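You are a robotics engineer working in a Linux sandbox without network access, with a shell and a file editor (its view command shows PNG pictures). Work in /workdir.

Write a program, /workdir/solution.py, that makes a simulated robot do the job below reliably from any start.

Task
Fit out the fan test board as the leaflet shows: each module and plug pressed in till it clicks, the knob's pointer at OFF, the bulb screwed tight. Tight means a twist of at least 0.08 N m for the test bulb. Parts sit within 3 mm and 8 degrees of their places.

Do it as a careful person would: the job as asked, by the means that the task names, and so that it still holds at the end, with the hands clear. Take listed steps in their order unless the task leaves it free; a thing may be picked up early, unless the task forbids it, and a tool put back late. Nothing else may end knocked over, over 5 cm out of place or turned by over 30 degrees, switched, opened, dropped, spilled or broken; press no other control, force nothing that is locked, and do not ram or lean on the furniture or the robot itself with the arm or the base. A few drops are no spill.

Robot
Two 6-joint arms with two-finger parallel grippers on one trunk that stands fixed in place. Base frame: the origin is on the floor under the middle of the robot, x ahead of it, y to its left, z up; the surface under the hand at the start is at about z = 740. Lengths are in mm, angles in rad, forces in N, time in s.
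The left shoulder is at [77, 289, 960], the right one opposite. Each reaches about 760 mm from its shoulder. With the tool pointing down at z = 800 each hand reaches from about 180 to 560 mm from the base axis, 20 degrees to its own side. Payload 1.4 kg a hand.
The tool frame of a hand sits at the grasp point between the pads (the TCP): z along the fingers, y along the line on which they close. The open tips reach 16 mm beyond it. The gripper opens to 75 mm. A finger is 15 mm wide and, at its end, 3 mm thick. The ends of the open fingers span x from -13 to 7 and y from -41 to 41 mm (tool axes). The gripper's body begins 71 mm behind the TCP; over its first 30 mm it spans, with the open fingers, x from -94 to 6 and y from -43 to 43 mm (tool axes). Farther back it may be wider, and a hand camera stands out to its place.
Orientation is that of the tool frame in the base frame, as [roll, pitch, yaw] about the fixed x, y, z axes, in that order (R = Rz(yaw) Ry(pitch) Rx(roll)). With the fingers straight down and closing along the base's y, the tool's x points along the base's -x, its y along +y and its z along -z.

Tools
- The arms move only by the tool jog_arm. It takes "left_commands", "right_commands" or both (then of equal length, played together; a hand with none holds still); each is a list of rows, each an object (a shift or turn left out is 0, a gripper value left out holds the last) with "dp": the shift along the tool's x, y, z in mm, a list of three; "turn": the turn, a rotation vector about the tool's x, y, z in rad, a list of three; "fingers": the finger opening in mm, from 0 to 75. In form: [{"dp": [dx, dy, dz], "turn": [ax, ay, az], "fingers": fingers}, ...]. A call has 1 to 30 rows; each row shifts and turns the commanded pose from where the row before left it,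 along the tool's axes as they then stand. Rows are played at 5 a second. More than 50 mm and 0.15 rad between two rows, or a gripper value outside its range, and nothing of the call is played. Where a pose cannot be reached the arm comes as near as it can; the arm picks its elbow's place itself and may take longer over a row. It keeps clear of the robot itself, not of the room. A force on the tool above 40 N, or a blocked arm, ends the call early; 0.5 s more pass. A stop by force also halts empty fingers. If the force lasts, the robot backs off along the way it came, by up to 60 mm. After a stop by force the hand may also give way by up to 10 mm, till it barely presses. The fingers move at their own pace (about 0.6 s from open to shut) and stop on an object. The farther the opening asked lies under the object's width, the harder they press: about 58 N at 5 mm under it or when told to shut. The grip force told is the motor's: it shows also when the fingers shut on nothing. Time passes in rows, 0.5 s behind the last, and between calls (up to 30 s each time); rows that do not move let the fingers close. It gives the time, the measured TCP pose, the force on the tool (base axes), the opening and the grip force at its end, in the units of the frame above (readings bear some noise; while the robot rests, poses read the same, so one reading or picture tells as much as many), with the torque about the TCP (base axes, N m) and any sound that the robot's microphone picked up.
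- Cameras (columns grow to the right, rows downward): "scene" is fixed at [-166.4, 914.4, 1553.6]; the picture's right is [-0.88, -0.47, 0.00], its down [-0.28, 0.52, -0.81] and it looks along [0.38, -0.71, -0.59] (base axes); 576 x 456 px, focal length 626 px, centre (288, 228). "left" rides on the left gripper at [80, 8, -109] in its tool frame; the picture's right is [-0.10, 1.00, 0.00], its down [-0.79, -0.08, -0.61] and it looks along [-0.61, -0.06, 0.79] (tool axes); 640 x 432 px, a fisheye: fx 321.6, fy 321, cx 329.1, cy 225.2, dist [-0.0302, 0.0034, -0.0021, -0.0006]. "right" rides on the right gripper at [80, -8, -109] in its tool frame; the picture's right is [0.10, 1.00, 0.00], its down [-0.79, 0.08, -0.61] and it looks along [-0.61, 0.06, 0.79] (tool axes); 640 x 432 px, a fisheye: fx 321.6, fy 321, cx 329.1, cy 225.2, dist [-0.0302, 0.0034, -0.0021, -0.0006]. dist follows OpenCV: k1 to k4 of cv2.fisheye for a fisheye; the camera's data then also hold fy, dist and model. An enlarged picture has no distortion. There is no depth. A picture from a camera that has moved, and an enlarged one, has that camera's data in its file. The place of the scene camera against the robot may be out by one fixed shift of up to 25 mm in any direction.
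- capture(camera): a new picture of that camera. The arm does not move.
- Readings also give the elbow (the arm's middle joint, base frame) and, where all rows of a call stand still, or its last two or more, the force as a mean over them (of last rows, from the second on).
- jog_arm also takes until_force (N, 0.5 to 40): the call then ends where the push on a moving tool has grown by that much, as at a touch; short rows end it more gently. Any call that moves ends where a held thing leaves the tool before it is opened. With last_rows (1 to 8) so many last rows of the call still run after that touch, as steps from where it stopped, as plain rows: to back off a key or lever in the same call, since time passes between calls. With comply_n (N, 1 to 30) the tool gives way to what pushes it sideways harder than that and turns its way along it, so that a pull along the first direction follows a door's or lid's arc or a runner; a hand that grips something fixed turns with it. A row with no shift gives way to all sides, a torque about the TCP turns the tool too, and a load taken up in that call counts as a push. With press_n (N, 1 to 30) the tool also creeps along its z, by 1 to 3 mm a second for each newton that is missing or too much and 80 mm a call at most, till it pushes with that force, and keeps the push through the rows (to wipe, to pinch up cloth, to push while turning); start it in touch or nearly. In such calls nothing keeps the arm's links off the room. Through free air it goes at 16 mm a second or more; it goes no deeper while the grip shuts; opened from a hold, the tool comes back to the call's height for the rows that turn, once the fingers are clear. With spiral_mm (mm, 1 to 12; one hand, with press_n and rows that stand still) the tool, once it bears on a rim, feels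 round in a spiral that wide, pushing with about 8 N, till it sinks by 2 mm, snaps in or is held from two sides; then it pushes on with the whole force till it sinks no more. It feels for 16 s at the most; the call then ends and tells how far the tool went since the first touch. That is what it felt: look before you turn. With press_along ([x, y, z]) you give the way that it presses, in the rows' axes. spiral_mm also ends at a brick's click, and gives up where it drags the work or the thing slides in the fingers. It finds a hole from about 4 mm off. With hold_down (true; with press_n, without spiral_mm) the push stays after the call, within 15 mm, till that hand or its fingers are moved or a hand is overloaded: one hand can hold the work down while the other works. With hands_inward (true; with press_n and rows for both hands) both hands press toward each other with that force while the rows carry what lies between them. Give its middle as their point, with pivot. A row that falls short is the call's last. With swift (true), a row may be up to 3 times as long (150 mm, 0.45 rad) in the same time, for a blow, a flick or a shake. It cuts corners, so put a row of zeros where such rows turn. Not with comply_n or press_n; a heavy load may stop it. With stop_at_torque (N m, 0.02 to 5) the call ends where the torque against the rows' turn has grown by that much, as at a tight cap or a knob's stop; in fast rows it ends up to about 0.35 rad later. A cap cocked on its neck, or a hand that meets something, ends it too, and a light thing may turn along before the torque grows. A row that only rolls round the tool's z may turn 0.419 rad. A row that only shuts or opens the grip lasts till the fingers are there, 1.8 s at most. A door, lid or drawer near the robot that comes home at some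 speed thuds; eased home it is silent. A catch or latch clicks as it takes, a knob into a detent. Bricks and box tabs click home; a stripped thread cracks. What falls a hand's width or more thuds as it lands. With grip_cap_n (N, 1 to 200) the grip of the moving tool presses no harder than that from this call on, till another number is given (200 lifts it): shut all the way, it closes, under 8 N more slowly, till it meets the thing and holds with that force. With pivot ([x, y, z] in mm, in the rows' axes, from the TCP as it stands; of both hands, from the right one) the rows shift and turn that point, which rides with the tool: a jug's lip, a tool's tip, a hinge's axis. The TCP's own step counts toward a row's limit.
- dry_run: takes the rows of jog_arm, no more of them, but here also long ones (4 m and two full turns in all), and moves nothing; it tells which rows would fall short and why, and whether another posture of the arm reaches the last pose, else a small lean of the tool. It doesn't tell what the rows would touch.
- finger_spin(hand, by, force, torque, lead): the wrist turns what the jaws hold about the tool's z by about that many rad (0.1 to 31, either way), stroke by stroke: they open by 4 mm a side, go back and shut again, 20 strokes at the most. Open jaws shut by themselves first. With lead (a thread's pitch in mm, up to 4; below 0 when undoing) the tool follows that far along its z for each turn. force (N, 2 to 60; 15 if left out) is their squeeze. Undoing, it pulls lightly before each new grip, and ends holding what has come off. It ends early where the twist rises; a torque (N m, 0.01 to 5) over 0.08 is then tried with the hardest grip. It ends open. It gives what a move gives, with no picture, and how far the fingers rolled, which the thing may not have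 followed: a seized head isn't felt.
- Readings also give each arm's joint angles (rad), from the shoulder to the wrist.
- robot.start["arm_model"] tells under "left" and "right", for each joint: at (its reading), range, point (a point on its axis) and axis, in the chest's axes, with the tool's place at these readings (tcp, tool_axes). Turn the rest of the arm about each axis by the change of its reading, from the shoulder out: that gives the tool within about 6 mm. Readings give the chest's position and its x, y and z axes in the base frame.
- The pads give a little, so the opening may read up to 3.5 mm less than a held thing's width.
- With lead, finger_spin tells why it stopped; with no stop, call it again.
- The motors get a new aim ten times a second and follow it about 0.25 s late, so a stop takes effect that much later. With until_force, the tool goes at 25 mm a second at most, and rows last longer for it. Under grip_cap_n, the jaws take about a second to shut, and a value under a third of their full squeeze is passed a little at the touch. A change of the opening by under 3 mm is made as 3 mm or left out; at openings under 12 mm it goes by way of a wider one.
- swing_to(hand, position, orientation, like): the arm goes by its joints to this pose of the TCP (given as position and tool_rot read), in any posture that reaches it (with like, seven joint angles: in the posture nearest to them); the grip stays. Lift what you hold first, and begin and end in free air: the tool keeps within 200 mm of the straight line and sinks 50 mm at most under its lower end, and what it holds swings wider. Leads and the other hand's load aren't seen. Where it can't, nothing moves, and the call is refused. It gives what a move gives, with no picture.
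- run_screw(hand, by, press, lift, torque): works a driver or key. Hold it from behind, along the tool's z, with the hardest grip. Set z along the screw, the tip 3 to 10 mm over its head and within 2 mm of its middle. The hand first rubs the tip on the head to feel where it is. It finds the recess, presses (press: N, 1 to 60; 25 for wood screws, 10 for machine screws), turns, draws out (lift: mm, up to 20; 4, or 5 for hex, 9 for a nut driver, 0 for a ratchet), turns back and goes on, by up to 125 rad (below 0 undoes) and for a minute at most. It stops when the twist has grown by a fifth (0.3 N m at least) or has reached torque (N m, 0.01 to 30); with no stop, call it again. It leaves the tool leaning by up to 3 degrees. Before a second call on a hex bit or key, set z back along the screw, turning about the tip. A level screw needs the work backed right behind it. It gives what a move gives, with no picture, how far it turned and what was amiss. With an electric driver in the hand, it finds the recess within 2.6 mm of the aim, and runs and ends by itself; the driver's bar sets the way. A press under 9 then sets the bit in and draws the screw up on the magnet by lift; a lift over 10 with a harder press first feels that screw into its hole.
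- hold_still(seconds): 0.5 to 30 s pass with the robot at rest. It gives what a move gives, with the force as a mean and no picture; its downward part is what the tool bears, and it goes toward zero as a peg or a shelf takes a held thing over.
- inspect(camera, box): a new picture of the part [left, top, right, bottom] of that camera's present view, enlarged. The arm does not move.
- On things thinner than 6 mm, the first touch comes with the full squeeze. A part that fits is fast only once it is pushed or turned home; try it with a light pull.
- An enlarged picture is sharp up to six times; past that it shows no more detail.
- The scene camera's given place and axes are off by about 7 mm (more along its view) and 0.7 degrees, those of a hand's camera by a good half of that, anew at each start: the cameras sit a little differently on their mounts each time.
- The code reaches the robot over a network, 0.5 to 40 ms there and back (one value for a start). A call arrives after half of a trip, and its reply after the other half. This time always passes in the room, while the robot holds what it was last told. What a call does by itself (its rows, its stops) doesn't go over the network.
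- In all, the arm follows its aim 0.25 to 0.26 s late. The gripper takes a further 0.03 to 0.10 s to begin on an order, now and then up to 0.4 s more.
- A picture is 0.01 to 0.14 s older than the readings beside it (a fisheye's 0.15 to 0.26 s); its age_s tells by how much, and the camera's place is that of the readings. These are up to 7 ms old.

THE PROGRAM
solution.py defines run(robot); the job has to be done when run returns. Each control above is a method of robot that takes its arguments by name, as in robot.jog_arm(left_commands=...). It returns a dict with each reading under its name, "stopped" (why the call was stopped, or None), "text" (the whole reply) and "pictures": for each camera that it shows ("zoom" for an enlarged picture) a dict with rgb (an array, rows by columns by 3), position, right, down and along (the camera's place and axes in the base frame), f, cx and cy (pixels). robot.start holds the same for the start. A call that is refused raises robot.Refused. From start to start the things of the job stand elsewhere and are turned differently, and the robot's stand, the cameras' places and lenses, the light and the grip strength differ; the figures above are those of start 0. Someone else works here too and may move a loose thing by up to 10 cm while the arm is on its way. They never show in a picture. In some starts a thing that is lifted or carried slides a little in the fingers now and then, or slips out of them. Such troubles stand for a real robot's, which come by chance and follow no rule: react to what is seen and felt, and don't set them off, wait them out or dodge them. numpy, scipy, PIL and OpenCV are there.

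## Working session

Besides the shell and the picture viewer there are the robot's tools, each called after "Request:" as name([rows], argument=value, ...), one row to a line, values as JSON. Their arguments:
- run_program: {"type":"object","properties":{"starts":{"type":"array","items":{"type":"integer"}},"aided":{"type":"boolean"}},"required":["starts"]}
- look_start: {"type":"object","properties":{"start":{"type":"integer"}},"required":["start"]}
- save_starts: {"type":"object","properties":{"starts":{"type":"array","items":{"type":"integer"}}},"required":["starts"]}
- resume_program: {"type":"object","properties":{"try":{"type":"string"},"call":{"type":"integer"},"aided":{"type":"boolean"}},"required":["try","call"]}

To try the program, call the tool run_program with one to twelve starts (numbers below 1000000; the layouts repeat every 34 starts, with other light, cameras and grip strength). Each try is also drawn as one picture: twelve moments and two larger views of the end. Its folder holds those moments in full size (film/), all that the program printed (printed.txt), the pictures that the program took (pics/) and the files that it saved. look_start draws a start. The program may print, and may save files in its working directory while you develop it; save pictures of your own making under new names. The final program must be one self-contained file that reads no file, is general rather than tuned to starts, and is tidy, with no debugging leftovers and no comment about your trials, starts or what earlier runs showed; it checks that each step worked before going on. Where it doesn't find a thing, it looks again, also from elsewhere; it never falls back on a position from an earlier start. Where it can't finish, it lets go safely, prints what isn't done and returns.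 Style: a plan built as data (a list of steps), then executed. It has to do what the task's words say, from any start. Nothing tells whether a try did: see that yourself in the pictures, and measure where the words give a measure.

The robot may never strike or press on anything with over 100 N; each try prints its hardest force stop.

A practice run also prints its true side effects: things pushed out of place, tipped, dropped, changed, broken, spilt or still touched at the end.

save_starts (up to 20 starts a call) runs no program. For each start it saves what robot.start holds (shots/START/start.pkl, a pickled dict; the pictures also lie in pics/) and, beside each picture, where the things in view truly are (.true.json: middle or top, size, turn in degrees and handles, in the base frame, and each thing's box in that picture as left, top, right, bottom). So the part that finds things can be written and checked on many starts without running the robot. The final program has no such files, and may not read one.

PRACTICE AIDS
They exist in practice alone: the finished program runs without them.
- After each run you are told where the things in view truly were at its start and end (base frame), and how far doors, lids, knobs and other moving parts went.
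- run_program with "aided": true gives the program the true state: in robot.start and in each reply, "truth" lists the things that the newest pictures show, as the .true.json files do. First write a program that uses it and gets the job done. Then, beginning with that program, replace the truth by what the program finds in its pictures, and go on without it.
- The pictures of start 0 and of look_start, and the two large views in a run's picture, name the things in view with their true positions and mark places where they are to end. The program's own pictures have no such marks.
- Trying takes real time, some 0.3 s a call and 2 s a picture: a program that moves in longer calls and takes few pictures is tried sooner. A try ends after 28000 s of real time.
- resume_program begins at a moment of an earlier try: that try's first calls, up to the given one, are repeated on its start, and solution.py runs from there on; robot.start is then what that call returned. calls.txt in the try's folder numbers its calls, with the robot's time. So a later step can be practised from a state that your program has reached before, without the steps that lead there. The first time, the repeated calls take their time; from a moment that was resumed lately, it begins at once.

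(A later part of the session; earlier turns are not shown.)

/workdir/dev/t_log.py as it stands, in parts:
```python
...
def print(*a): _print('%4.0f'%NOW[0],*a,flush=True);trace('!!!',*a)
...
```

Request:
run_program(starts=[7,6,1,11,17,18,19,5,2,9,0,12])

```text
start 7: the program ran to its end; ended at 2771 s after 1353 calls; force stops 0; side effects: none; picture: runs/032_start7/film.png
truly, at the start (base frame, mm): bulb holder middle [549.0, 327.0, 763.0], turned -41.0 degrees; capacitor socket middle [426.0, 20.0, 753.0], turned 22.0 degrees; two-pin socket middle [484.0, -425.0, 753.0], turned 82.0 degrees; three-pin socket middle [455.0, 166.0, 753.0], turned 175.0 degrees; main switch middle [424.0, -81.0, 755.0], turned -13.0 degrees; fuse base middle [411.0, 304.0, 753.0], turned 33.0 degrees; pilot lamp middle [440.0, -347.0, 756.0], turned 10.0 degrees; rocker switch middle [384.0, -159.0, 755.0], turned -177.0 degrees; rocker switch middle [376.0, 117.0, 755.0], turned 140.0 degrees; rocker switch middle [360.0, -287.0, 755.0], turned -68.0 degrees; fan regulator middle [377.0, 234.0, 759.0], turned -4.0 degrees; test bulb middle [639.0, -306.0, 782.0], turned -86.0 degrees; fuse carrier middle [331.0, -30.0, 749.0], turned -11.0 degrees; regulator knob middle [452.0, -208.0, 749.0], turned -23.0 degrees; test capacitor middle [412.0, -224.0, 752.0], turned -69.0 degrees; test capacitor middle [681.0, -14.0, 752.0], turned 80.0 degrees
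truly, at the end (base frame, mm): bulb holder middle [611.0, 132.0, 787.0], turned -91.0 degrees; capacitor socket middle [611.0, 52.0, 778.0], turned 90.0 degrees; two-pin socket middle [611.0, -24.0, 778.0], turned 90.0 degrees; three-pin socket middle [611.0, -88.0, 778.0], turned -90.0 degrees; main switch middle [541.0, 144.0, 779.0], turned 90.0 degrees; fuse base middle [541.0, 108.0, 778.0], turned 90.0 degrees; pilot lamp middle [541.0, 72.0, 780.0], turned 90.0 degrees; rocker switch middle [541.0, -30.0, 779.0], turned -90.0 degrees; rocker switch middle [541.0, 1.0, 779.0], turned 90.0 degrees; rocker switch middle [541.0, 32.0, 779.0], turned -90.0 degrees; fan regulator middle [541.0, -88.0, 783.0], turned -90.0 degrees; test bulb middle [611.0, 132.0, 828.0], turned -85.0 degrees; fuse carrier middle [541.0, 108.0, 795.0], turned 90.0 degrees; regulator knob middle [541.0, -88.0, 801.0], turned -92.0 degrees; test capacitor middle [611.0, 71.0, 807.0], turned 90.0 degrees; test capacitor middle [673.0, 41.0, 752.0], turned 4.0 degrees
 259 bulb holder: the capacitor isn't where it was
 344 bulb holder: the capacitor isn't where it was
 532 bulb holder: the capacitor isn't where it was
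 650 bulb holder: the capacitor isn't where it was
 752 bulb holder: the capacitor isn't where it was
1867 capacitor: out of reach
2022 capacitor: the capacitor isn't found
2111 capacitor: the capacitor isn't found
2197 capacitor: the capacitor isn't found
2283 capacitor: the capacitor isn't found
2369 capacitor: the capacitor isn't found
2456 capacitor: the capacitor isn't found
2543 capacitor: the capacitor isn't found
2629 capacitor: the capacitor isn't found
2629 FAILED capacitor Trouble("the capacitor couldn't be fitted")
2766 All parts are fitted.
2771 cpu 860 rss 466 clicks 16

start 6: the program ran to its end; ended at 1381 s after 816 calls; force stops 0; side effects: none; picture: runs/032_start6/film.png
truly, at the start (base frame, mm): bulb holder middle [748.0, 223.0, 763.0], turned 111.0 degrees; capacitor socket middle [565.0, 182.0, 753.0], turned 76.0 degrees; two-pin socket middle [322.0, 41.0, 753.0], turned 84.0 degrees; three-pin socket middle [304.0, 222.0, 753.0], turned -98.0 degrees; main switch middle [351.0, 110.0, 755.0], turned 84.0 degrees; fuse base middle [278.0, -83.0, 753.0], turned -107.0 degrees; pilot lamp middle [292.0, -149.0, 756.0], turned -149.0 degrees; rocker switch middle [356.0, -130.0, 755.0], turned -19.0 degrees; rocker switch middle [285.0, 147.0, 755.0], turned 120.0 degrees; rocker switch middle [371.0, -243.0, 755.0], turned -2.0 degrees; fan regulator middle [386.0, 209.0, 759.0], turned -165.0 degrees; test bulb middle [520.0, -201.0, 776.0], turned -28.0 degrees; fuse carrier middle [274.0, -291.0, 749.0], turned -105.0 degrees; regulator knob middle [518.0, -450.0, 749.0], turned -106.0 degrees; test capacitor middle [574.0, -109.0, 752.0], turned 122.0 degrees; test capacitor middle [319.0, -245.0, 752.0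], turned -45.0 degrees
truly, at the end (base frame, mm): bulb holder middle [511.0, 82.0, 787.0], turned 89.0 degrees; capacitor socket middle [511.0, 2.0, 778.0], turned 90.0 degrees; two-pin socket middle [511.0, -74.0, 778.0], turned 90.0 degrees; three-pin socket middle [511.0, -138.0, 778.0], turned -90.0 degrees; main switch middle [441.0, 94.0, 779.0], turned 90.0 degrees; fuse base middle [441.0, 58.0, 778.0], turned -90.0 degrees; pilot lamp middle [441.0, 22.0, 780.0], turned -90.0 degrees; rocker switch middle [441.0, -49.0, 779.0], turned 90.0 degrees; rocker switch middle [441.0, -18.0, 779.0], turned 90.0 degrees; rocker switch middle [441.0, -80.0, 780.0], turned 90.0 degrees; fan regulator middle [441.0, -138.0, 783.0], turned -90.0 degrees; test bulb middle [511.0, 82.0, 828.0], turned -35.0 degrees; fuse carrier middle [441.0, 58.0, 795.0], turned 90.0 degrees; regulator knob middle [441.0, -138.0, 801.0], turned -92.0 degrees; test capacitor middle [511.0, -17.0, 807.0], turned -90.0 degrees; test capacitor middle [511.0, 21.0, 807.0], turned 90.0 degrees
1376 All parts are fitted.
1381 cpu 84 rss 402 clicks 17

start 1: the program ran to its end; ended at 1620 s after 992 calls; force stops 0; side effects: none; picture: runs/032_start1/film.png
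truly, at the start (base frame, mm): bulb holder middle [709.0, 269.0, 763.0], turned -21.0 degrees; capacitor socket middle [557.0, 278.0, 753.0], turned 36.0 degrees; two-pin socket middle [699.0, -317.0, 753.0], turned 110.0 degrees; three-pin socket middle [340.0, 216.0, 753.0], turned 19.0 degrees; main switch middle [324.0, -228.0, 755.0], turned 33.0 degrees; fuse base middle [623.0, 13.0, 753.0], turned -11.0 degrees; pilot lamp middle [318.0, -337.0, 756.0], turned -16.0 degrees; rocker switch middle [390.0, 63.0, 755.0], turned 33.0 degrees; rocker switch middle [355.0, -83.0, 755.0], turned 26.0 degrees; rocker switch middle [405.0, -16.0, 755.0], turned 74.0 degrees; fan regulator middle [463.0, 202.0, 759.0], turned -142.0 degrees; test bulb middle [407.0, -327.0, 776.0], turned 172.0 degrees; fuse carrier middle [462.0, -211.0, 749.0], turned -160.0 degrees; regulator knob middle [400.0, -389.0, 749.0], turned 113.0 degrees; test capacitor middle [367.0, -191.0, 752.0], turned 29.0 degrees; test capacitor middle [387.0, -132.0, 752.0], turned -119.0 degrees
truly, at the end (base frame, mm): bulb holder middle [561.0, 82.0, 787.0], turned -90.0 degrees; capacitor socket middle [561.0, 2.0, 778.0], turned -90.0 degrees; two-pin socket middle [561.0, -74.0, 778.0], turned 90.0 degrees; three-pin socket middle [561.0, -138.0, 778.0], turned -90.0 degrees; main switch middle [491.0, 94.0, 780.0], turned 90.0 degrees; fuse base middle [491.0, 58.0, 778.0], turned -89.0 degrees; pilot lamp middle [491.0, 22.0, 780.0], turned -90.0 degrees; rocker switch middle [491.0, -49.0, 779.0], turned 90.0 degrees; rocker switch middle [491.0, -18.0, 779.0], turned -90.0 degrees; rocker switch middle [491.0, -80.0, 779.0], turned 90.0 degrees; fan regulator middle [491.0,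 -138.0, 783.0], turned -90.0 degrees; test bulb middle [561.0, 82.0, 828.0], turned -110.0 degrees; fuse carrier middle [491.0, 58.0, 795.0], turned -89.0 degrees; regulator knob middle [491.0, -138.0, 801.0], turned -91.0 degrees; test capacitor middle [561.0, 21.0, 807.0], turned -90.0 degrees; test capacitor middle [561.0, -17.0, 807.0], turned -90.0 degrees
1615 All parts are fitted.
1620 cpu 74 rss 334 clicks 17

start 11: the program ran to its end; ended at 1498 s after 851 calls; force stops 1, the hardest at 40 N; side effects: none; picture: runs/032_start11/film.png
truly, at the start (base frame, mm): bulb holder middle [488.0, 231.0, 763.0], turned -121.0 degrees; capacitor socket middle [390.0, 305.0, 753.0], turned -85.0 degrees; two-pin socket middle [266.0, 61.0, 753.0], turned 117.0 degrees; three-pin socket middle [290.0, 254.0, 753.0], turned -89.0 degrees; main switch middle [290.0, -173.0, 755.0], turned -15.0 degrees; fuse base middle [280.0, 118.0, 753.0], turned -88.0 degrees; pilot lamp middle [317.0, -326.0, 756.0], turned -145.0 degrees; rocker switch middle [261.0, -22.0, 755.0], turned -53.0 degrees; rocker switch middle [329.0, 43.0, 755.0], turned 29.0 degrees; rocker switch middle [269.0, -97.0, 755.0], turned 11.0 degrees; fan regulator middle [223.0, 263.0, 759.0], turned 75.0 degrees; test bulb middle [467.0, -293.0, 782.0], turned -100.0 degrees; fuse carrier middle [554.0, -297.0, 749.0], turned 91.0 degrees; regulator knob middle [395.0, -146.0, 749.0], turned -125.0 degrees; test capacitor middle [452.0, -363.0, 752.0], turned -76.0 degrees; test capacitor middle [238.0, -342.0, 752.0], turned 6.0 degrees
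truly, at the end (base frame, mm): bulb holder middle [461.0, 132.0, 787.0], turned -90.0 degrees; capacitor socket middle [461.0, 52.0, 778.0], turned -90.0 degrees; two-pin socket middle [461.0, -24.0, 778.0], turned 90.0 degrees; three-pin socket middle [461.0, -88.0, 778.0], turned -90.0 degrees; main switch middle [391.0, 144.0, 779.0], turned 90.0 degrees; fuse base middle [391.0, 108.0, 778.0], turned -90.0 degrees; pilot lamp middle [391.0, 72.0, 780.0], turned -90.0 degrees; rocker switch middle [391.0, 32.0, 779.0], turned -90.0 degrees; rocker switch middle [391.0, -30.0, 779.0], turned 90.0 degrees; rocker switch middle [391.0, 1.0, 779.0], turned 90.0 degrees; fan regulator middle [391.0, -88.0, 783.0], turned -90.0 degrees; test bulb middle [461.0, 132.0, 828.0], turned -100.0 degrees; fuse carrier middle [391.0, 108.0, 795.0], turned 90.0 degrees; regulator knob middle [391.0, -88.0, 801.0], turned -89.0 degrees; test capacitor middle [461.0, 33.0, 807.0], turned -90.0 degrees; test capacitor middle [461.0, 71.0, 807.0], turned -90.0 degrees
 689 fan regulator: the left arm was stopped: it can't go there
1359 neon tester: the fingers can't get round the neon tester
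1492 All parts are fitted.
1498 cpu 81 rss 373 clicks 17

start 17: the program ran to its end; ended at 1696 s after 952 calls; force stops 1, the hardest at 40 N; side effects: none; picture: runs/032_start17/film.png
truly, at the start (base frame, mm): bulb holder middle [360.0, 169.0, 763.0], turned 114.0 degrees; capacitor socket middle [459.0, 161.0, 753.0], turned 2.0 degrees; two-pin socket middle [502.0, -507.0, 753.0], turned 94.0 degrees; three-pin socket middle [246.0, 192.0, 753.0], turned 153.0 degrees; main switch middle [307.0, -108.0, 755.0], turned 58.0 degrees; fuse base middle [227.0, -276.0, 753.0], turned 112.0 degrees; pilot lamp middle [237.0, -70.0, 756.0], turned -116.0 degrees; rocker switch middle [262.0, -210.0, 755.0], turned -161.0 degrees; rocker switch middle [310.0, -33.0, 755.0], turned 0.0 degrees; rocker switch middle [325.0, -180.0, 755.0], turned 128.0 degrees; fan regulator middle [272.0, 94.0, 759.0], turned 4.0 degrees; test bulb middle [619.0, -364.0, 776.0], turned 47.0 degrees; fuse carrier middle [531.0, -79.0, 749.0], turned -113.0 degrees; regulator knob middle [361.0, -527.0, 749.0], turned 5.0 degrees; test capacitor middle [244.0, -157.0, 752.0], turned 60.0 degrees; test capacitor middle [535.0, -123.0, 752.0], turned 152.0 degrees
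truly, at the end (base frame, mm): bulb holder middle [461.0, 32.0, 787.0], turned 90.0 degrees; capacitor socket middle [461.0, -48.0, 778.0], turned -90.0 degrees; two-pin socket middle [461.0, -124.0, 778.0], turned 90.0 degrees; three-pin socket middle [461.0, -188.0, 778.0], turned -90.0 degrees; main switch middle [391.0, 44.0, 779.0], turned 90.0 degrees; fuse base middle [391.0, 8.0, 778.0], turned -90.0 degrees; pilot lamp middle [391.0, -28.0, 780.0], turned -90.0 degrees; rocker switch middle [391.0, -68.0, 779.0], turned -90.0 degrees; rocker switch middle [391.0, -99.0, 779.0], turned 90.0 degrees; rocker switch middle [391.0, -130.0, 780.0], turned 90.0 degrees; fan regulator middle [391.0, -188.0, 783.0], turned -90.0 degrees; test bulb middle [461.0, 32.0, 828.0], turned 46.0 degrees; fuse carrier middle [428.0, 166.0, 749.0], turned -147.0 degrees; regulator knob middle [391.0, -188.0, 801.0], turned -87.0 degrees; test capacitor middle [461.0, -29.0, 807.0], turned -90.0 degrees; test capacitor middle [461.0, -67.0, 807.0], turned -90.0 degrees
 226 capacitor socket: the capacitor socket isn't where it was
 992 fuse carrier: the fuse carrier isn't where it was
1038 fuse carrier: the fuse carrier isn't where it was
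1203 fuse carrier: the fingers missed the fuse carrier
1231 fuse carrier: the fingers missed the fuse carrier
1258 fuse carrier: the fingers missed the fuse carrier
1285 fuse carrier: the fingers missed the fuse carrier
1312 fuse carrier: the fingers missed the fuse carrier
1339 fuse carrier: the fingers missed the fuse carrier
1345 FAILED fuse carrier Trouble("the fuse carrier couldn't be fitted")
1690 All parts are fitted.
1696 cpu 141 rss 437 clicks 16

start 18: the program ran to its end; ended at 1544 s after 957 calls; force stops 0; side effects: none; picture: runs/032_start18/film.png
truly, at the start (base frame, mm): bulb holder middle [449.0, 303.0, 763.0], turned -23.0 degrees; capacitor socket middle [647.0, 294.0, 753.0], turned -118.0 degrees; two-pin socket middle [335.0, 35.0, 753.0], turned -65.0 degrees; three-pin socket middle [351.0, 191.0, 753.0], turned -168.0 degrees; main switch middle [345.0, 95.0, 755.0], turned 114.0 degrees; fuse base middle [546.0, 304.0, 753.0], turned 144.0 degrees; pilot lamp middle [584.0, -8.0, 756.0], turned 165.0 degrees; rocker switch middle [486.0, 228.0, 755.0], turned 138.0 degrees; rocker switch middle [272.0, 72.0, 755.0], turned 164.0 degrees; rocker switch middle [415.0, 196.0, 755.0], turned 18.0 degrees; fan regulator middle [296.0, 308.0, 759.0], turned 117.0 degrees; test bulb middle [518.0, -407.0, 759.0], turned 171.0 degrees; fuse carrier middle [324.0, -173.0, 749.0], turned -155.0 degrees; regulator knob middle [343.0, -323.0, 749.0], turned 77.0 degrees; test capacitor middle [261.0, -249.0, 752.0], turned 18.0 degrees; test capacitor middle [339.0, -24.0, 752.0], turned 169.0 degrees
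truly, at the end (base frame, mm): bulb holder middle [511.0, 132.0, 787.0], turned -90.0 degrees; capacitor socket middle [511.0, 52.0, 778.0], turned -90.0 degrees; two-pin socket middle [511.0, -24.0, 778.0], turned -90.0 degrees; three-pin socket middle [511.0, -88.0, 778.0], turned -90.0 degrees; main switch middle [441.0, 144.0, 779.0], turned 90.0 degrees; fuse base middle [441.0, 108.0, 778.0], turned 90.0 degrees; pilot lamp middle [441.0, 72.0, 780.0], turned 90.0 degrees; rocker switch middle [441.0, -30.0, 780.0], turned 90.0 degrees; rocker switch middle [441.0, 32.0, 779.0], turned -90.0 degrees; rocker switch middle [441.0, 1.0, 779.0], turned 90.0 degrees; fan regulator middle [441.0, -88.0, 783.0], turned -90.0 degrees; test bulb middle [511.0, 132.0, 828.0], turned 73.0 degrees; fuse carrier middle [441.0, 108.0, 795.0], turned -90.0 degrees; regulator knob middle [441.0, -88.0, 801.0], turned -90.0 degrees; test capacitor middle [511.0, 71.0, 807.0], turned -90.0 degrees; test capacitor middle [511.0, 33.0, 807.0], turned 90.0 degrees
 226 capacitor socket: the fingers can't get round the capacitor socket
 230 capacitor socket: out of reach
1538 All parts are fitted.
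1544 cpu 62 rss 331 clicks 16

start 19: the program ran to its end; ended at 1628 s after 935 calls; force stops 1, the hardest at 40 N; side effects: none; picture: runs/032_start19/film.png
truly, at the start (base frame, mm): bulb holder middle [328.0, 207.0, 763.0], turned 46.0 degrees; capacitor socket middle [538.0, 339.0, 753.0], turned 55.0 degrees; two-pin socket middle [307.0, -126.0, 753.0], turned 160.0 degrees; three-pin socket middle [345.0, 367.0, 753.0], turned 102.0 degrees; main switch middle [249.0, -92.0, 755.0], turned 21.0 degrees; fuse base middle [257.0, 109.0, 753.0], turned -91.0 degrees; pilot lamp middle [308.0, -303.0, 756.0], turned 167.0 degrees; rocker switch middle [325.0, 96.0, 755.0], turned 88.0 degrees; rocker switch middle [263.0, -20.0, 755.0], turned 112.0 degrees; rocker switch middle [339.0, 18.0, 755.0], turned 164.0 degrees; fan regulator middle [434.0, 276.0, 759.0], turned -71.0 degrees; test bulb middle [383.0, -72.0, 776.0], turned -104.0 degrees; fuse carrier middle [599.0, -193.0, 749.0], turned -174.0 degrees; regulator knob middle [362.0, -224.0, 749.0], turned 112.0 degrees; test capacitor middle [484.0, -396.0, 752.0], turned 8.0 degrees; test capacitor middle [468.0, -118.0, 752.0], turned -90.0 degrees
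truly, at the end (base frame, mm): bulb holder middle [511.0, 182.0, 787.0], turned 89.0 degrees; capacitor socket middle [511.0, 102.0, 778.0], turned -90.0 degrees; two-pin socket middle [511.0, 26.0, 778.0], turned 90.0 degrees; three-pin socket middle [511.0, -38.0, 778.0], turned -90.0 degrees; main switch middle [441.0, 194.0, 779.0], turned 90.0 degrees; fuse base middle [441.0, 158.0, 778.0], turned -90.0 degrees; pilot lamp middle [441.0, 122.0, 780.0], turned -90.0 degrees; rocker switch middle [441.0, 51.0, 779.0], turned 90.0 degrees; rocker switch middle [441.0, 82.0, 779.0], turned 90.0 degrees; rocker switch middle [441.0, 20.0, 779.0], turned 90.0 degrees; fan regulator middle [441.0, -38.0, 783.0], turned -90.0 degrees; test bulb middle [511.0, 182.0, 828.0], turned -107.0 degrees; fuse carrier middle [441.0, 158.0, 795.0], turned 90.0 degrees; regulator knob middle [441.0, -38.0, 801.0], turned -89.0 degrees; test capacitor middle [511.0, 121.0, 807.0], turned -90.0 degrees; test capacitor middle [511.0, 83.0, 807.0], turned -90.0 degrees
1285 capacitor: the capacitor isn't found
1547 three-pin plug: the fingers can't get round the three-pin plug
1623 All parts are fitted.
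1628 cpu 109 rss 403 clicks 17

start 5: the program ran to its end; ended at 2058 s after 1186 calls; force stops 0; side effects: none; picture: runs/032_start5/film.png
truly, at the start (base frame, mm): bulb holder middle [599.0, 363.0, 763.0], turned 89.0 degrees; capacitor socket middle [511.0, 313.0, 753.0], turned 151.0 degrees; two-pin socket middle [296.0, -181.0, 753.0], turned 17.0 degrees; three-pin socket middle [263.0, 228.0, 753.0], turned -118.0 degrees; main switch middle [312.0, -18.0, 755.0], turned -44.0 degrees; fuse base middle [333.0, -118.0, 753.0], turned 75.0 degrees; pilot lamp middle [309.0, 95.0, 756.0], turned -117.0 degrees; rocker switch middle [318.0, 159.0, 755.0], turned 78.0 degrees; rocker switch middle [383.0, -43.0, 755.0], turned 4.0 degrees; rocker switch middle [239.0, 127.0, 755.0], turned -169.0 degrees; fan regulator middle [367.0, 316.0, 759.0], turned 52.0 degrees; test bulb middle [615.0, -211.0, 759.0], turned 84.0 degrees; fuse carrier middle [293.0, -258.0, 749.0], turned 116.0 degrees; regulator knob middle [269.0, -329.0, 749.0], turned 123.0 degrees; test capacitor middle [447.0, -350.0, 752.0], turned -77.0 degrees; test capacitor middle [249.0, -42.0, 752.0], turned -34.0 degrees
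truly, at the end (base frame, mm): bulb holder middle [511.0, 182.0, 787.0], turned 90.0 degrees; capacitor socket middle [511.0, 102.0, 778.0], turned 90.0 degrees; two-pin socket middle [511.0, 26.0, 778.0], turned -90.0 degrees; three-pin socket middle [511.0, -38.0, 778.0], turned -90.0 degrees; main switch middle [441.0, 194.0, 779.0], turned -90.0 degrees; fuse base middle [441.0, 158.0, 778.0], turned 90.0 degrees; pilot lamp middle [441.0, 122.0, 780.0], turned -90.0 degrees; rocker switch middle [441.0, 51.0, 779.0], turned 90.0 degrees; rocker switch middle [441.0, 20.0, 779.0], turned 90.0 degrees; rocker switch middle [441.0, 82.0, 779.0], turned -90.0 degrees; fan regulator middle [441.0, -38.0, 783.0], turned -90.0 degrees; test bulb middle [511.0, 182.0, 828.0], turned -134.0 degrees; fuse carrier middle [441.0, 158.0, 795.0], turned -90.0 degrees; regulator knob middle [441.0, -38.0, 801.0], turned -93.0 degrees; test capacitor middle [511.0, 83.0, 807.0], turned 90.0 degrees; test capacitor middle [567.0, 177.0, 752.0], turned -32.0 degrees
1286 capacitor: the capacitor isn't seen in its seat
1883 FAILED capacitor Trouble("the capacitor couldn't be fitted")
2053 All parts are fitted.
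2058 cpu 121 rss 336 clicks 16

start 2: the program ran to its end; ended at 1564 s after 880 calls; force stops 0; side effects: none; picture: runs/032_start2/film.png
truly, at the start (base frame, mm): bulb holder middle [466.0, 267.0, 763.0], turned -1.0 degrees; capacitor socket middle [264.0, 295.0, 753.0], turned -105.0 degrees; two-pin socket middle [271.0, -91.0, 753.0], turned -121.0 degrees; three-pin socket middle [306.0, 129.0, 753.0], turned 26.0 degrees; main switch middle [234.0, 143.0, 755.0], turned -45.0 degrees; fuse base middle [336.0, -23.0, 753.0], turned 0.0 degrees; pilot lamp middle [275.0, -21.0, 756.0], turned 125.0 degrees; rocker switch middle [306.0, -218.0, 755.0], turned 160.0 degrees; rocker switch middle [525.0, -41.0, 755.0], turned 11.0 degrees; rocker switch middle [270.0, 46.0, 755.0], turned 52.0 degrees; fan regulator middle [340.0, 222.0, 759.0], turned -62.0 degrees; test bulb middle [466.0, -287.0, 782.0], turned -99.0 degrees; fuse carrier middle [589.0, -273.0, 749.0], turned -35.0 degrees; regulator knob middle [365.0, -418.0, 749.0], turned 21.0 degrees; test capacitor middle [271.0, -161.0, 752.0], turned 29.0 degrees; test capacitor middle [422.0, -359.0, 752.0], turned 113.0 degrees
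truly, at the end (base frame, mm): bulb holder middle [461.0, 132.0, 787.0], turned -90.0 degrees; capacitor socket middle [461.0, 52.0, 778.0], turned -90.0 degrees; two-pin socket middle [461.0, -24.0, 778.0], turned -90.0 degrees; three-pin socket middle [461.0, -88.0, 778.0], turned -90.0 degrees; main switch middle [391.0, 144.0, 779.0], turned -90.0 degrees; fuse base middle [391.0, 108.0, 778.0], turned -90.0 degrees; pilot lamp middle [391.0, 72.0, 780.0], turned 90.0 degrees; rocker switch middle [391.0, 1.0, 779.0], turned -90.0 degrees; rocker switch middle [391.0, -30.0, 779.0], turned 90.0 degrees; rocker switch middle [391.0, 32.0, 779.0], turned 90.0 degrees; fan regulator middle [391.0, -88.0, 783.0], turned -90.0 degrees; test bulb middle [461.0, 132.0, 828.0], turned -95.0 degrees; fuse carrier middle [391.0, 108.0, 795.0], turned 90.0 degrees; regulator knob middle [391.0, -88.0, 801.0], turned -89.0 degrees; test capacitor middle [461.0, 71.0, 807.0], turned 90.0 degrees; test capacitor middle [461.0, 33.0, 807.0], turned -90.0 degrees
 254 CHAOS drop capacitor socket [453.  77. 846.]
 256 capacitor socket: the capacitor socket has slipped out
 396 CHAOS slide capacitor socket [ 1.5  0.  -0.8  0.  -3.2  0. ]
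 513 three-pin socket: the fingers can't get round the three-pin socket
 570 CHAOS drop main switch [263. 136. 807.]
 572 main switch: the main switch has slipped out
 696 CHAOS slide pilot lamp [ 2.   0.  -0.9  0.  -1.9  0. ]
 728 CHAOS slide rocker switch [-1.6  0.  -1.4  0.  -0.6  0. ]
1194 CHAOS slide fuse carrier [ 1.1  0.  -1.8  0.   0.7  0. ]
1262 CHAOS drop knob [ 356. -398.  797.]
1264 knob: the knob has slipped out
1558 All parts are fitted.
1564 cpu 131 rss 413 clicks 17

start 9: the program ran to its end; ended at 1748 s after 985 calls; force stops 1, the hardest at 40 N; side effects: none; picture: runs/032_start9/film.png
truly, at the start (base frame, mm): bulb holder middle [568.0, 291.0, 763.0], turned -77.0 degrees; capacitor socket middle [578.0, 198.0, 753.0], turned -74.0 degrees; two-pin socket middle [319.0, 51.0, 753.0], turned -114.0 degrees; three-pin socket middle [478.0, 389.0, 753.0], turned 9.0 degrees; main switch middle [327.0, 227.0, 755.0], turned -73.0 degrees; fuse base middle [273.0, 368.0, 753.0], turned 35.0 degrees; pilot lamp middle [271.0, -318.0, 756.0], turned -163.0 degrees; rocker switch middle [275.0, 153.0, 755.0], turned -63.0 degrees; rocker switch middle [569.0, 15.0, 755.0], turned 18.0 degrees; rocker switch middle [352.0, -95.0, 755.0], turned 98.0 degrees; fan regulator middle [370.0, 289.0, 759.0], turned -175.0 degrees; test bulb middle [620.0, -205.0, 776.0], turned -43.0 degrees; fuse carrier middle [372.0, -322.0, 749.0], turned -115.0 degrees; regulator knob middle [536.0, -368.0, 749.0], turned -20.0 degrees; test capacitor middle [489.0, -266.0, 752.0], turned 156.0 degrees; test capacitor middle [389.0, -266.0, 752.0], turned -162.0 degrees
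truly, at the end (base frame, mm): bulb holder middle [511.0, 182.0, 787.0], turned -90.0 degrees; capacitor socket middle [511.0, 102.0, 778.0], turned -90.0 degrees; two-pin socket middle [511.0, 26.0, 778.0], turned -90.0 degrees; three-pin socket middle [511.0, -38.0, 778.0], turned -90.0 degrees; main switch middle [441.0, 194.0, 779.0], turned -90.0 degrees; fuse base middle [441.0, 158.0, 778.0], turned 90.0 degrees; pilot lamp middle [441.0, 122.0, 780.0], turned 90.0 degrees; rocker switch middle [441.0, 82.0, 779.0], turned -90.0 degrees; rocker switch middle [441.0, 20.0, 779.0], turned 89.0 degrees; rocker switch middle [441.0, 51.0, 780.0], turned 90.0 degrees; fan regulator middle [441.0, -38.0, 783.0], turned -90.0 degrees; test bulb middle [511.0, 182.0, 828.0], turned -38.0 degrees; fuse carrier middle [441.0, 158.0, 795.0], turned 90.0 degrees; regulator knob middle [441.0, -38.0, 801.0], turned -89.0 degrees; test capacitor middle [511.0, 83.0, 807.0], turned -90.0 degrees; test capacitor middle [511.0, 121.0, 807.0], turned 90.0 degrees
 194 bulb holder: the bulb holder isn't where it was
 497 CHAOS drop pilot lamp [339. -26. 816.]
 499 pilot lamp: the pilot lamp has slipped out
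 650 rocker switch: the fingers can't get round the rocker switch
 691 CHAOS slide rocker switch [ 0.5  0.  -1.2  0.  -4.9  0. ]
 760 CHAOS slide fan regulator [-4.1  0.  -4.2  0.  -0.3  0. ]
 805 CHAOS slide bulb [ 5.   0.  -2.5  0.   1.6  0. ]
1240 CHAOS slide knob [-1.3  0.  -4.2  0.  -2.9  0. ]
1296 CHAOS drop capacitor [ 398. -260.  857.]
1298 capacitor: the capacitor has slipped out
1648 CHAOS drop three-pin plug [396.  66. 908.]
1650 three-pin plug: the three-pin plug has slipped out
1743 All parts are fitted.
1748 cpu 130 rss 391 clicks 17

start 0: the program ran to its end; ended at 5108 s after 3215 calls; force stops 0; side effects: none; picture: runs/032_start0/film.png
truly, at the start (base frame, mm): bulb holder middle [396.0, 208.0, 763.0], turned 97.0 degrees; capacitor socket middle [493.0, 232.0, 753.0], turned -9.0 degrees; two-pin socket middle [273.0, -26.0, 753.0], turned 34.0 degrees; three-pin socket middle [431.0, 306.0, 753.0], turned -176.0 degrees; main switch middle [283.0, -263.0, 755.0], turned 77.0 degrees; fuse base middle [336.0, 344.0, 753.0], turned 127.0 degrees; pilot lamp middle [325.0, -97.0, 756.0], turned 121.0 degrees; rocker switch middle [257.0, 113.0, 755.0], turned -120.0 degrees; rocker switch middle [338.0, -16.0, 755.0], turned -3.0 degrees; rocker switch middle [488.0, -434.0, 755.0], turned -154.0 degrees; fan regulator middle [331.0, 275.0, 759.0], turned 83.0 degrees; test bulb middle [576.0, -79.0, 776.0], turned 157.0 degrees; fuse carrier middle [373.0, 53.0, 749.0], turned 16.0 degrees; regulator knob middle [384.0, -45.0, 749.0], turned 88.0 degrees; test capacitor middle [566.0, 36.0, 752.0], turned -28.0 degrees; test capacitor middle [416.0, -320.0, 766.0], turned 1.0 degrees
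truly, at the end (base frame, mm): bulb holder middle [511.0, 132.0, 787.0], turned 91.0 degrees; capacitor socket middle [511.0, 52.0, 778.0], turned -90.0 degrees; two-pin socket middle [511.0, -24.0, 778.0], turned -90.0 degrees; three-pin socket middle [511.0, -88.0, 778.0], turned -90.0 degrees; main switch middle [441.0, 144.0, 779.0], turned 90.0 degrees; fuse base middle [441.0, 108.0, 778.0], turned 90.0 degrees; pilot lamp middle [441.0, 72.0, 780.0], turned 90.0 degrees; rocker switch middle [441.0, 32.0, 779.0], turned 90.0 degrees; rocker switch middle [441.0, 1.0, 779.0], turned 90.0 degrees; rocker switch middle [440.0, -96.0, 785.0], turned -90.0 degrees; fan regulator middle [294.0, -18.0, 759.0], turned 151.0 degrees; test bulb middle [511.0, 132.0, 828.0], turned 159.0 degrees; fuse carrier middle [441.0, 108.0, 795.0], turned 90.0 degrees; regulator knob middle [339.0, -93.0, 749.0], turned 151.0 degrees; test capacitor middle [511.0, 33.0, 807.0], turned -90.0 degrees; test capacitor middle [511.0, 71.0, 807.0], turned 90.0 degrees
 184 CHAOS slide bulb holder [ 2.6  0.  -2.8  0.  -4.   0. ]
 225 CHAOS slide capacitor socket [-2.5  0.  -1.9  0.   0.2  0. ]
 310 three-pin socket: the three-pin socket isn't where it was
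 324 CHAOS slide three-pin socket [-4.7  0.  -0.7  0.  -7.1  0. ]
 600 CHAOS drop rocker switch [ 477. -103.  836.]
 602 rocker switch: the rocker switch has slipped out
 707 rocker switch: the rocker switch isn't found
 811 rocker switch: the rocker switch isn't found
 915 rocker switch: the rocker switch isn't found
1019 rocker switch: the rocker switch isn't found
1122 rocker switch: the rocker switch isn't found
1226 rocker switch: the rocker switch isn't found
1329 rocker switch: the rocker switch isn't found
1329 FAILED rocker switch Trouble("the rocker switch couldn't be fitted")
1590 fan regulator: the fan regulator won't enter
1812 fan regulator: the fan regulator won't enter
1882 fan regulator: the fan regulator won't enter
1917 fan regulator: the fan regulator won't enter
2144 fan regulator: the fan regulator won't enter
2335 fan regulator: the fan regulator won't enter
2586 fan regulator: the fan regulator won't enter
2803 fan regulator: the fan regulator won't enter
2803 FAILED fan regulator Trouble("the fan regulator couldn't be fitted")
3167 CHAOS drop fuse carrier [373.  47. 794.]
3169 fuse carrier: the fuse carrier has slipped out
3554 knob: the knob won't enter
3690 knob: the knob won't enter
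3858 knob: the knob won't enter
4006 knob: the knob won't enter
4214 knob: the knob won't enter
4359 knob: the knob won't enter
4537 knob: the knob won't enter
4663 knob: the knob won't enter
4663 FAILED knob Trouble("the knob couldn't be fitted")
4904 CHAOS drop neon tester [ 336. -158.  812.]
4905 neon tester: the neon tester has slipped out
5103 All parts are fitted.
5108 cpu 510 rss 453 clicks 14

start 12: the program ran to its end; ended at 1547 s after 898 calls; force stops 0; side effects: none; picture: runs/032_start12/film.png
truly, at the start (base frame, mm): bulb holder middle [602.0, 218.0, 763.0], turned -66.0 degrees; capacitor socket middle [477.0, 164.0, 753.0], turned 43.0 degrees; two-pin socket middle [344.0, -160.0, 753.0], turned 176.0 degrees; three-pin socket middle [491.0, 253.0, 753.0], turned -60.0 degrees; main switch middle [367.0, -26.0, 755.0], turned -97.0 degrees; fuse base middle [292.0, 162.0, 753.0], turned -95.0 degrees; pilot lamp middle [359.0, -84.0, 756.0], turned -39.0 degrees; rocker switch middle [412.0, -149.0, 755.0], turned -98.0 degrees; rocker switch middle [369.0, 222.0, 755.0], turned -94.0 degrees; rocker switch middle [638.0, -158.0, 755.0], turned 156.0 degrees; fan regulator middle [360.0, 93.0, 759.0], turned 65.0 degrees; test bulb middle [608.0, -431.0, 776.0], turned -143.0 degrees; fuse carrier middle [533.0, -417.0, 749.0], turned 34.0 degrees; regulator knob middle [413.0, -364.0, 749.0], turned 107.0 degrees; test capacitor middle [308.0, -178.0, 752.0], turned 20.0 degrees; test capacitor middle [403.0, -211.0, 752.0], turned -1.0 degrees
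truly, at the end (base frame, mm): bulb holder middle [561.0, 82.0, 787.0], turned -90.0 degrees; capacitor socket middle [561.0, 2.0, 778.0], turned 90.0 degrees; two-pin socket middle [561.0, -74.0, 778.0], turned 90.0 degrees; three-pin socket middle [561.0, -138.0, 778.0], turned -90.0 degrees; main switch middle [491.0, 94.0, 780.0], turned -90.0 degrees; fuse base middle [491.0, 58.0, 778.0], turned -90.0 degrees; pilot lamp middle [491.0, 22.0, 780.0], turned -90.0 degrees; rocker switch middle [491.0, -49.0, 779.0], turned -90.0 degrees; rocker switch middle [491.0, -18.0, 779.0], turned -90.0 degrees; rocker switch middle [491.0, -80.0, 780.0], turned 90.0 degrees; fan regulator middle [491.0, -138.0, 783.0], turned -90.0 degrees; test bulb middle [561.0, 82.0, 828.0], turned -105.0 degrees; fuse carrier middle [491.0, 58.0, 795.0], turned 90.0 degrees; regulator knob middle [491.0, -138.0, 801.0], turned -89.0 degrees; test capacitor middle [561.0, 21.0, 807.0], turned 90.0 degrees; test capacitor middle [561.0, -17.0, 807.0], turned 90.0 degrees
 284 CHAOS slide two-pin socket [-1.3  0.  -4.   0.  -0.6  0. ]
 324 CHAOS slide three-pin socket [ 2.   0.  -0.1  0.   2.8  0. ]
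 398 CHAOS drop main switch [362. -26. 828.]
 400 main switch: the main switch has slipped out
 689 CHAOS drop rocker switch [ 608. -111.  831.]
 691 rocker switch: the rocker switch has slipped out
 810 CHAOS slide fan regulator [ 0.3  0.  -2.7  0.  10.2  0. ]
1432 CHAOS slide neon tester [ 1.8  0.  -2.8  0.  -0.3  0. ]
1474 CHAOS drop three-pin plug [ 534. -118.  881.]
1476 three-pin plug: the three-pin plug has slipped out
1498 three-pin plug: the fingers can't get round the three-pin plug
1542 All parts are fitted.
1547 cpu 84 rss 400 clicks 17
```

```bash
cd /workdir && cat t.sh && W=130 ./t.sh 032_start7 100 800 | head -100
```

```text
#!/bin/sh
# t.sh RUN FROM TO [exclude-regex]
awk -v a=$2 -v b=$3 '$1>=a && $1<=b' /workdir/runs/$1/trace.txt | grep -v -E " reg ${4:+|$4}" | sed 's/  */ /g; s/\[ /[/g; s/ \]/]/g' | cut -c1-${W:-110}
 100 vantage 0.69 right [-0. 0. 1.] 320.0
 102 vantage 1.03 right [-0. 0. 1.] 320.0
 105 vantage 1.05 right [-0. 0. 1.] 320.0
 108 vantage 1.02 right [-0. 0. 1.] 320.0
 113 vantage -0.52 right [-0.8 0. 0.5] 320.0
 125 vantage 0.89 left [-0. -0. 1.] 320.0
 130 vantage -2.17 left [-0.2 0.7 0.7] 320.0
 133 vantage -0.48 left [-0.7 0.4 0.5] 370.0
 135 vantage -0.28 left [-0.8 0.2 0.5] 320.0
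 141 vantage -0.14 left [-0. -0. 1.] 320.0
 143 vantage 1.02 left [-0. -0. 1.] 320.0
 146 vantage 1.05 left [-0. -0. 1.] 320.0
 149 vantage 1.02 left [-0. -0. 1.] 320.0
 154 vantage -0.52 left [-0.8 -0. 0.5] 320.0
 154 seen capacitor 0.58 0.57 [417. -219. 752.] -0.01 True True
 154 seen capacitor 0.57 0.57 [417. -219. 752.] -0.01 True True
 154 seen capacitor 0.57 0.56 [417. -219. 753.] -0.0 True True
 154 found 18 [] missing []
 154 ===== bulb holder
 154 late capacitor -3.1
 154 tight capacitor -2.2 bare -1.9
 186 vantage 1.27 right [-0.4 -0.7 0.5] 300.0
 186 locate 0.80 shown 0.84 [1.6 -0.8 -0.4 -0.7 -13.4 -0.3]
 186 push [0. -1. 0.] 60 left 1.4 50@-60
 186 then 0.2
 186 push [0.5 -0.9 0.] 45 right -0.6 36@26h
 186 push [0.9 -0.5 0.] 25 right -0.3 37@4
 186 push [1. 0. 0.] 20 left -0.8 41@-3
 186 push [0.9 0.5 0.] 25 right -0.6 38@7
 186 push [0.5 0.9 0.] 45 left -0.5 46@-57
 186 push [-0. 1. 0.] 60 right 1.8 46@51
 186 then 1.6
 186 push [-0.5 0.9 0.] 25 right 2.2 44@48
 186 then -0.6
 186 push [-0.5 -0.9 0.] 25 left 2.1 39@-4
 186 then -0.9
 225 push from [0.1 -0.3 -1.9 -0. -0.1 -0.4]
 227 push [2.1 -0.8 3.7 0.4 -0.3 -0.4]
 230 push [2.4 -0.3 5. 0.3 -0.5 -0.]
 233 push [2.4 -0. 5.8 0.4 -0.7 -0.]
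 238 late capacitor -1.5
 238 capacitor left cost 8.5 41@-15 w43 FETCH
 259 vantage 1.30 left [-0.4 0.7 0.5] 300.0
 259 again 0.05: 0.33 0.42
 259 again 0.05: 0.38 0.47
 259 locate 0.05 shown 0.75 [-5. -2.9 0.6 0.8 24.5 -0.2]
 259 !!! bulb holder: the capacitor isn't where it was
 261 vantage -0.93 left [-0.5 0.5 0.7] 320.0
 261 seen capacitor 0.55 0.50 [685. 2. 752.] -0.0 True True
 261 seen capacitor 0.55 0.50 [685. 2. 752.] -0.0 True True
 261 found 1 [('capacitor', [685.0, 2.0, 752.0])] missing []
 261 late capacitor -1.5
 261 tight capacitor -1.6 bare -1.8
 276 vantage 1.75 left [-0.4 0.7 0.5] 300.0
 276 again 0.24: 0.54 0.64
 276 locate 0.72 shown 1.00 [5.2 -0.7 7.5 3. 117.9 0.4]
 276 push [0. -1. 0.] 60 left 5.2 50@-52
 276 then 1.7
 276 push [0.5 -0.9 0.] 45 left 2.4 47@-47
 276 then 2.1
 276 push [0.9 -0.5 0.] 25 left 2.0 45@-46
 276 then 1.2
 276 push [1. 0. 0.] 20 left 1.8 40@-13
 276 then 1.6
 276 push [0.9 0.5 0.] 25 left 2.1 39@-9
 276 then 2.0
 276 push [0.5 0.9 0.] 45 left 3.0 47@-55
 276 then 2.3
 276 push [-0. 1. 0.] 60 right 5.1 50@54
 276 then 1.9
 276 push [-0.5 0.9 0.] 40 right 4.2 48@51
 276 then 1.8
 276 push [-0.9 0.5 0.] 25 right 3.2 50@47
 276 then 1.3
 276 push [-1. -0. 0.] 20 left 2.8 51@-49
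 276 then 0.5
 276 push [-0.9 -0.5 0.] 25 left 4.0 49@-40
 276 then 0.6
 276 push [-0.5 -0.9 0.] 40 left 4.6 51@-58
 276 then 1.6
 322 push from [-1.5 0.7 -4.8 0.3 0.6 -0.1]
 324 push [1.4 -1. 3.8 -0. -0.5 -0.3]
 327 push [0.1 -0.2 -0.4 0.1 -0.1 -0.3]
 329 push [-2.5 0.8 -7.7 0.2 0.8 -0.2]
 333 late capacitor -0.2
 333 capacitor left cost 7.7 46@-47 w24 FETCH
 344 again 0.08: 0.16 0.17
 344 again 0.08: 0.21 0.22
 344 locate 0.08 shown 1.00 [-2.9 -15.3 -8.3 2.8 27.3 -9.1]
 344 !!! bulb holder: the capacitor isn't where it was
 348 vantage -0.84 left [-0.6 0.4 0.7] 370.0
 348 found 0 [] missing ['capacitor']
 348 seen capacitor 0.46 0.39 [673. 4. 752.] 0.0 True True
 348 found 0 [] missing ['capacitor']
 358 vantage -0.93 right [-0.6 -0.6 0.5] 320.0
 358 seen capacitor 0.53 0.49 [678. 2. 752.] 0.0 True True
 358 found 0 [] missing ['capacitor']
 358 seen capacitor 0.53 0.54 [673. 3. 751.] 0.0 True True
 358 seen capacitor 0.53 0.48 [678. 2. 753.] 0.01 True True
 358 found 0 [] missing ['capacitor']
```

```bash
cd /workdir && cat dev/v9.py; W=130 ./t.sh 032_start7 358 800 "vantage|push \[.*@| then " | head -70
```

```text
"""RUN t0 t1 [kind]: crops round the held (or named) part, with the pose believed before the shot and the one after"""
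from dev.rv import *
L,V=views(sys.argv[1],float(sys.argv[2]),float(sys.argv[3]));ims=[];S=L['shots']
for v in V:
    m=v.shot;n=next(i for i,s in enumerate(S) if s is m);k=m['part']
    if k is None:
        if len(sys.argv)<5: continue
        ks=[i for i,(kd,p) in enumerate(m['parts']) if kd.startswith(sys.argv[4])]
        if not ks: continue
        k=min(ks,key=lambda i:norm(v.pixels(m['parts'][i][1][:3,3])-v.size/2))
    kind,pose=m['parts'][k];sh=SHAPES[kind];c=v.pixels(apply(pose,sh.centre));r=1.25*sh.radius*v.f/norm(apply(pose,sh.centre)-v.eye)
    M=np.array([[150/r,0,150-c[0]*150/r],[0,150/r,150-c[1]*150/r]]);im=cv2.warpAffine((255*(v.rgb[...,::-1]/255.)**.7).astype(np.uint8),M,(300,300),flags=cv2.INTER_CUBIC)
    cv2.putText(im,'%d %s'%(m['time'],m['hand'][0]),(3,14),0,.5,(0,0,255),1);ims.append(im)
ims+=[ims[0]*0]*(-len(ims)%5);cv2.imwrite('tmp/m.png',np.vstack([np.hstack(ims[i:i+5]) for i in range(0,len(ims),5)]))
 358 seen capacitor 0.53 0.49 [678. 2. 752.] 0.0 True True
 358 found 0 [] missing ['capacitor']
 358 seen capacitor 0.53 0.54 [673. 3. 751.] 0.0 True True
 358 seen capacitor 0.53 0.48 [678. 2. 753.] 0.01 True True
 358 found 0 [] missing ['capacitor']
 435 seen capacitor 0.61 0.60 [678. 2. 753.] 0.0 True True
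 435 seen capacitor 0.59 0.60 [677. 3. 752.] 0.01 True True
 435 seen capacitor 0.53 0.52 [678. 0. 753.] 0.02 True True
 435 seen capacitor 0.61 0.60 [678. 2. 753.] 0.0 True True
 435 found 1 [('capacitor', [678.0, 2.0, 753.0])] missing []
 435 late capacitor -3.2
 435 tight capacitor -1.7 bare -1.4
 454 locate 0.70 shown 0.71 [-0.5 -1.3 -0.2 -3.8 123.4 0.3]
 498 push from [-0.7 0.1 0.2 -0. 0.1 0.2]
 501 push [1.4 0.3 2.8 0.3 -0.1 -0.]
 503 push [1.7 -0.5 4.2 0.1 -0.5 -0.2]
 506 push [1.1 -0.7 3.9 -0. -0.4 -0.1]
 511 late capacitor -1.8
 511 capacitor left cost 8.6 40@-17 w44 FETCH
 532 again 0.07: 0.12 0.16
 532 again 0.07: 0.00 0.00
 532 locate 0.07 shown 0.69 [0.2 2.7 -1.1 -1.7 66.7 0.1]
 532 !!! bulb holder: the capacitor isn't where it was
 534 seen capacitor 0.49 0.43 [678. 8. 752.] -0.01 True True
 534 found 0 [] missing ['capacitor']
 534 seen capacitor 0.48 0.42 [678. 8. 752.] -0.01 True True
 534 found 0 [] missing ['capacitor']
 544 seen capacitor 0.53 0.51 [678. 8. 752.] -0.01 True True
 544 seen capacitor 0.48 0.40 [678. 9. 752.] -0.0 True True
 544 found 0 [] missing ['capacitor']
 544 seen capacitor 0.54 0.53 [678. 8. 752.] -0.01 True True
 544 seen capacitor 0.55 0.53 [678. 9. 752.] -0.0 True True
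 544 seen capacitor 0.55 0.53 [678. 9. 752.] -0.0 True True
 544 found 1 [('capacitor', [678.0, 9.0, 752.0])] missing []
 544 late capacitor -4.2
 544 tight capacitor -1.3 bare -1.4
 568 locate 0.69 shown 0.70 [-0.3 -1.3 1.1 -4.9 124.6 0.1]
 613 push from [-0.9 -0.6 0.2 -0. 0.3 0.]
 615 push [1.4 -1.8 2.6 0.1 -0. -0.3]
 618 push [2.3 -0.2 4.9 0.2 -0.5 -0.4]
 621 push [1.4 -0.3 3.4 0.2 -0.2 -0.3]
 626 late capacitor -2.7
 626 tight capacitor 1.2 bare 1.1
 626 capacitor left cost 8.8 40@-13 w44 FETCH
 650 again 0.07: 0.00 0.00
 650 again 0.07: 0.00 0.00
 650 locate 0.07 shown 0.66 [-0.7 2.8 -1.4 -3.3 94.2 -0.1]
 650 !!! bulb holder: the capacitor isn't where it was
 652 seen capacitor 0.49 0.45 [677. 14. 752.] -0.01 True True
 652 found 0 [] missing ['capacitor']
 652 seen capacitor 0.50 0.44 [677. 14. 752.] -0.01 True True
 652 found 0 [] missing ['capacitor']
 662 seen capacitor 0.53 0.53 [677. 14. 752.] -0.01 True True
 662 seen capacitor 0.55 0.54 [677. 16. 752.] -0.0 True True
 662 seen capacitor 0.55 0.54 [677. 16. 752.] -0.0 True True
 662 found 1 [('capacitor', [677.0, 16.0, 752.0])] missing []
 662 late capacitor -3.7
 662 tight capacitor -1.3 bare -1.2
 684 locate 0.70 shown 0.69 [-1. -1.6 0.8 0.1 -0. -0.]
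 724 push from [1. -0.9 0.9 -0.2 -0.2 0.]
 727 push [1.1 -1.4 1.2 -0.4 -0.3 -0.3]
 729 push [1.5 -2.2 3.2 -0.3 -0.8 -0.3]
 732 push [3.4 0.8 3.6 -0.4 -0.8 0.]
 736 late capacitor -3.2
 736 tight capacitor 1.0 bare 0.9
 736 capacitor left cost 9.0 41@-2 w42 FETCH
 752 again 0.17: 0.00 0.00
 752 again 0.17: 0.00 0.00
 752 locate 0.17 shown 0.62 [-5.4 2.3 -1.1 0.1 122.9 -3.3]
 752 !!! bulb holder: the capacitor isn't where it was
```

```bash
cd /workdir && python3 -m dev.v9 032_start7 180 760 capacitor && python3 -c "
import cv2;im=cv2.imread('/workdir/tmp/m.png');print(im.shape)"; ls runs/032_start7/film | head -20
```

```text
(2400, 1500, 3)
00_0s.png
01_55s.png
02_108s.png
03_233s.png
04_406s.png
05_679s.png
06_947s.png
07_1233s.png
08_1518s.png
09_1867s.png
10_2300s.png
11_2771s.png
```

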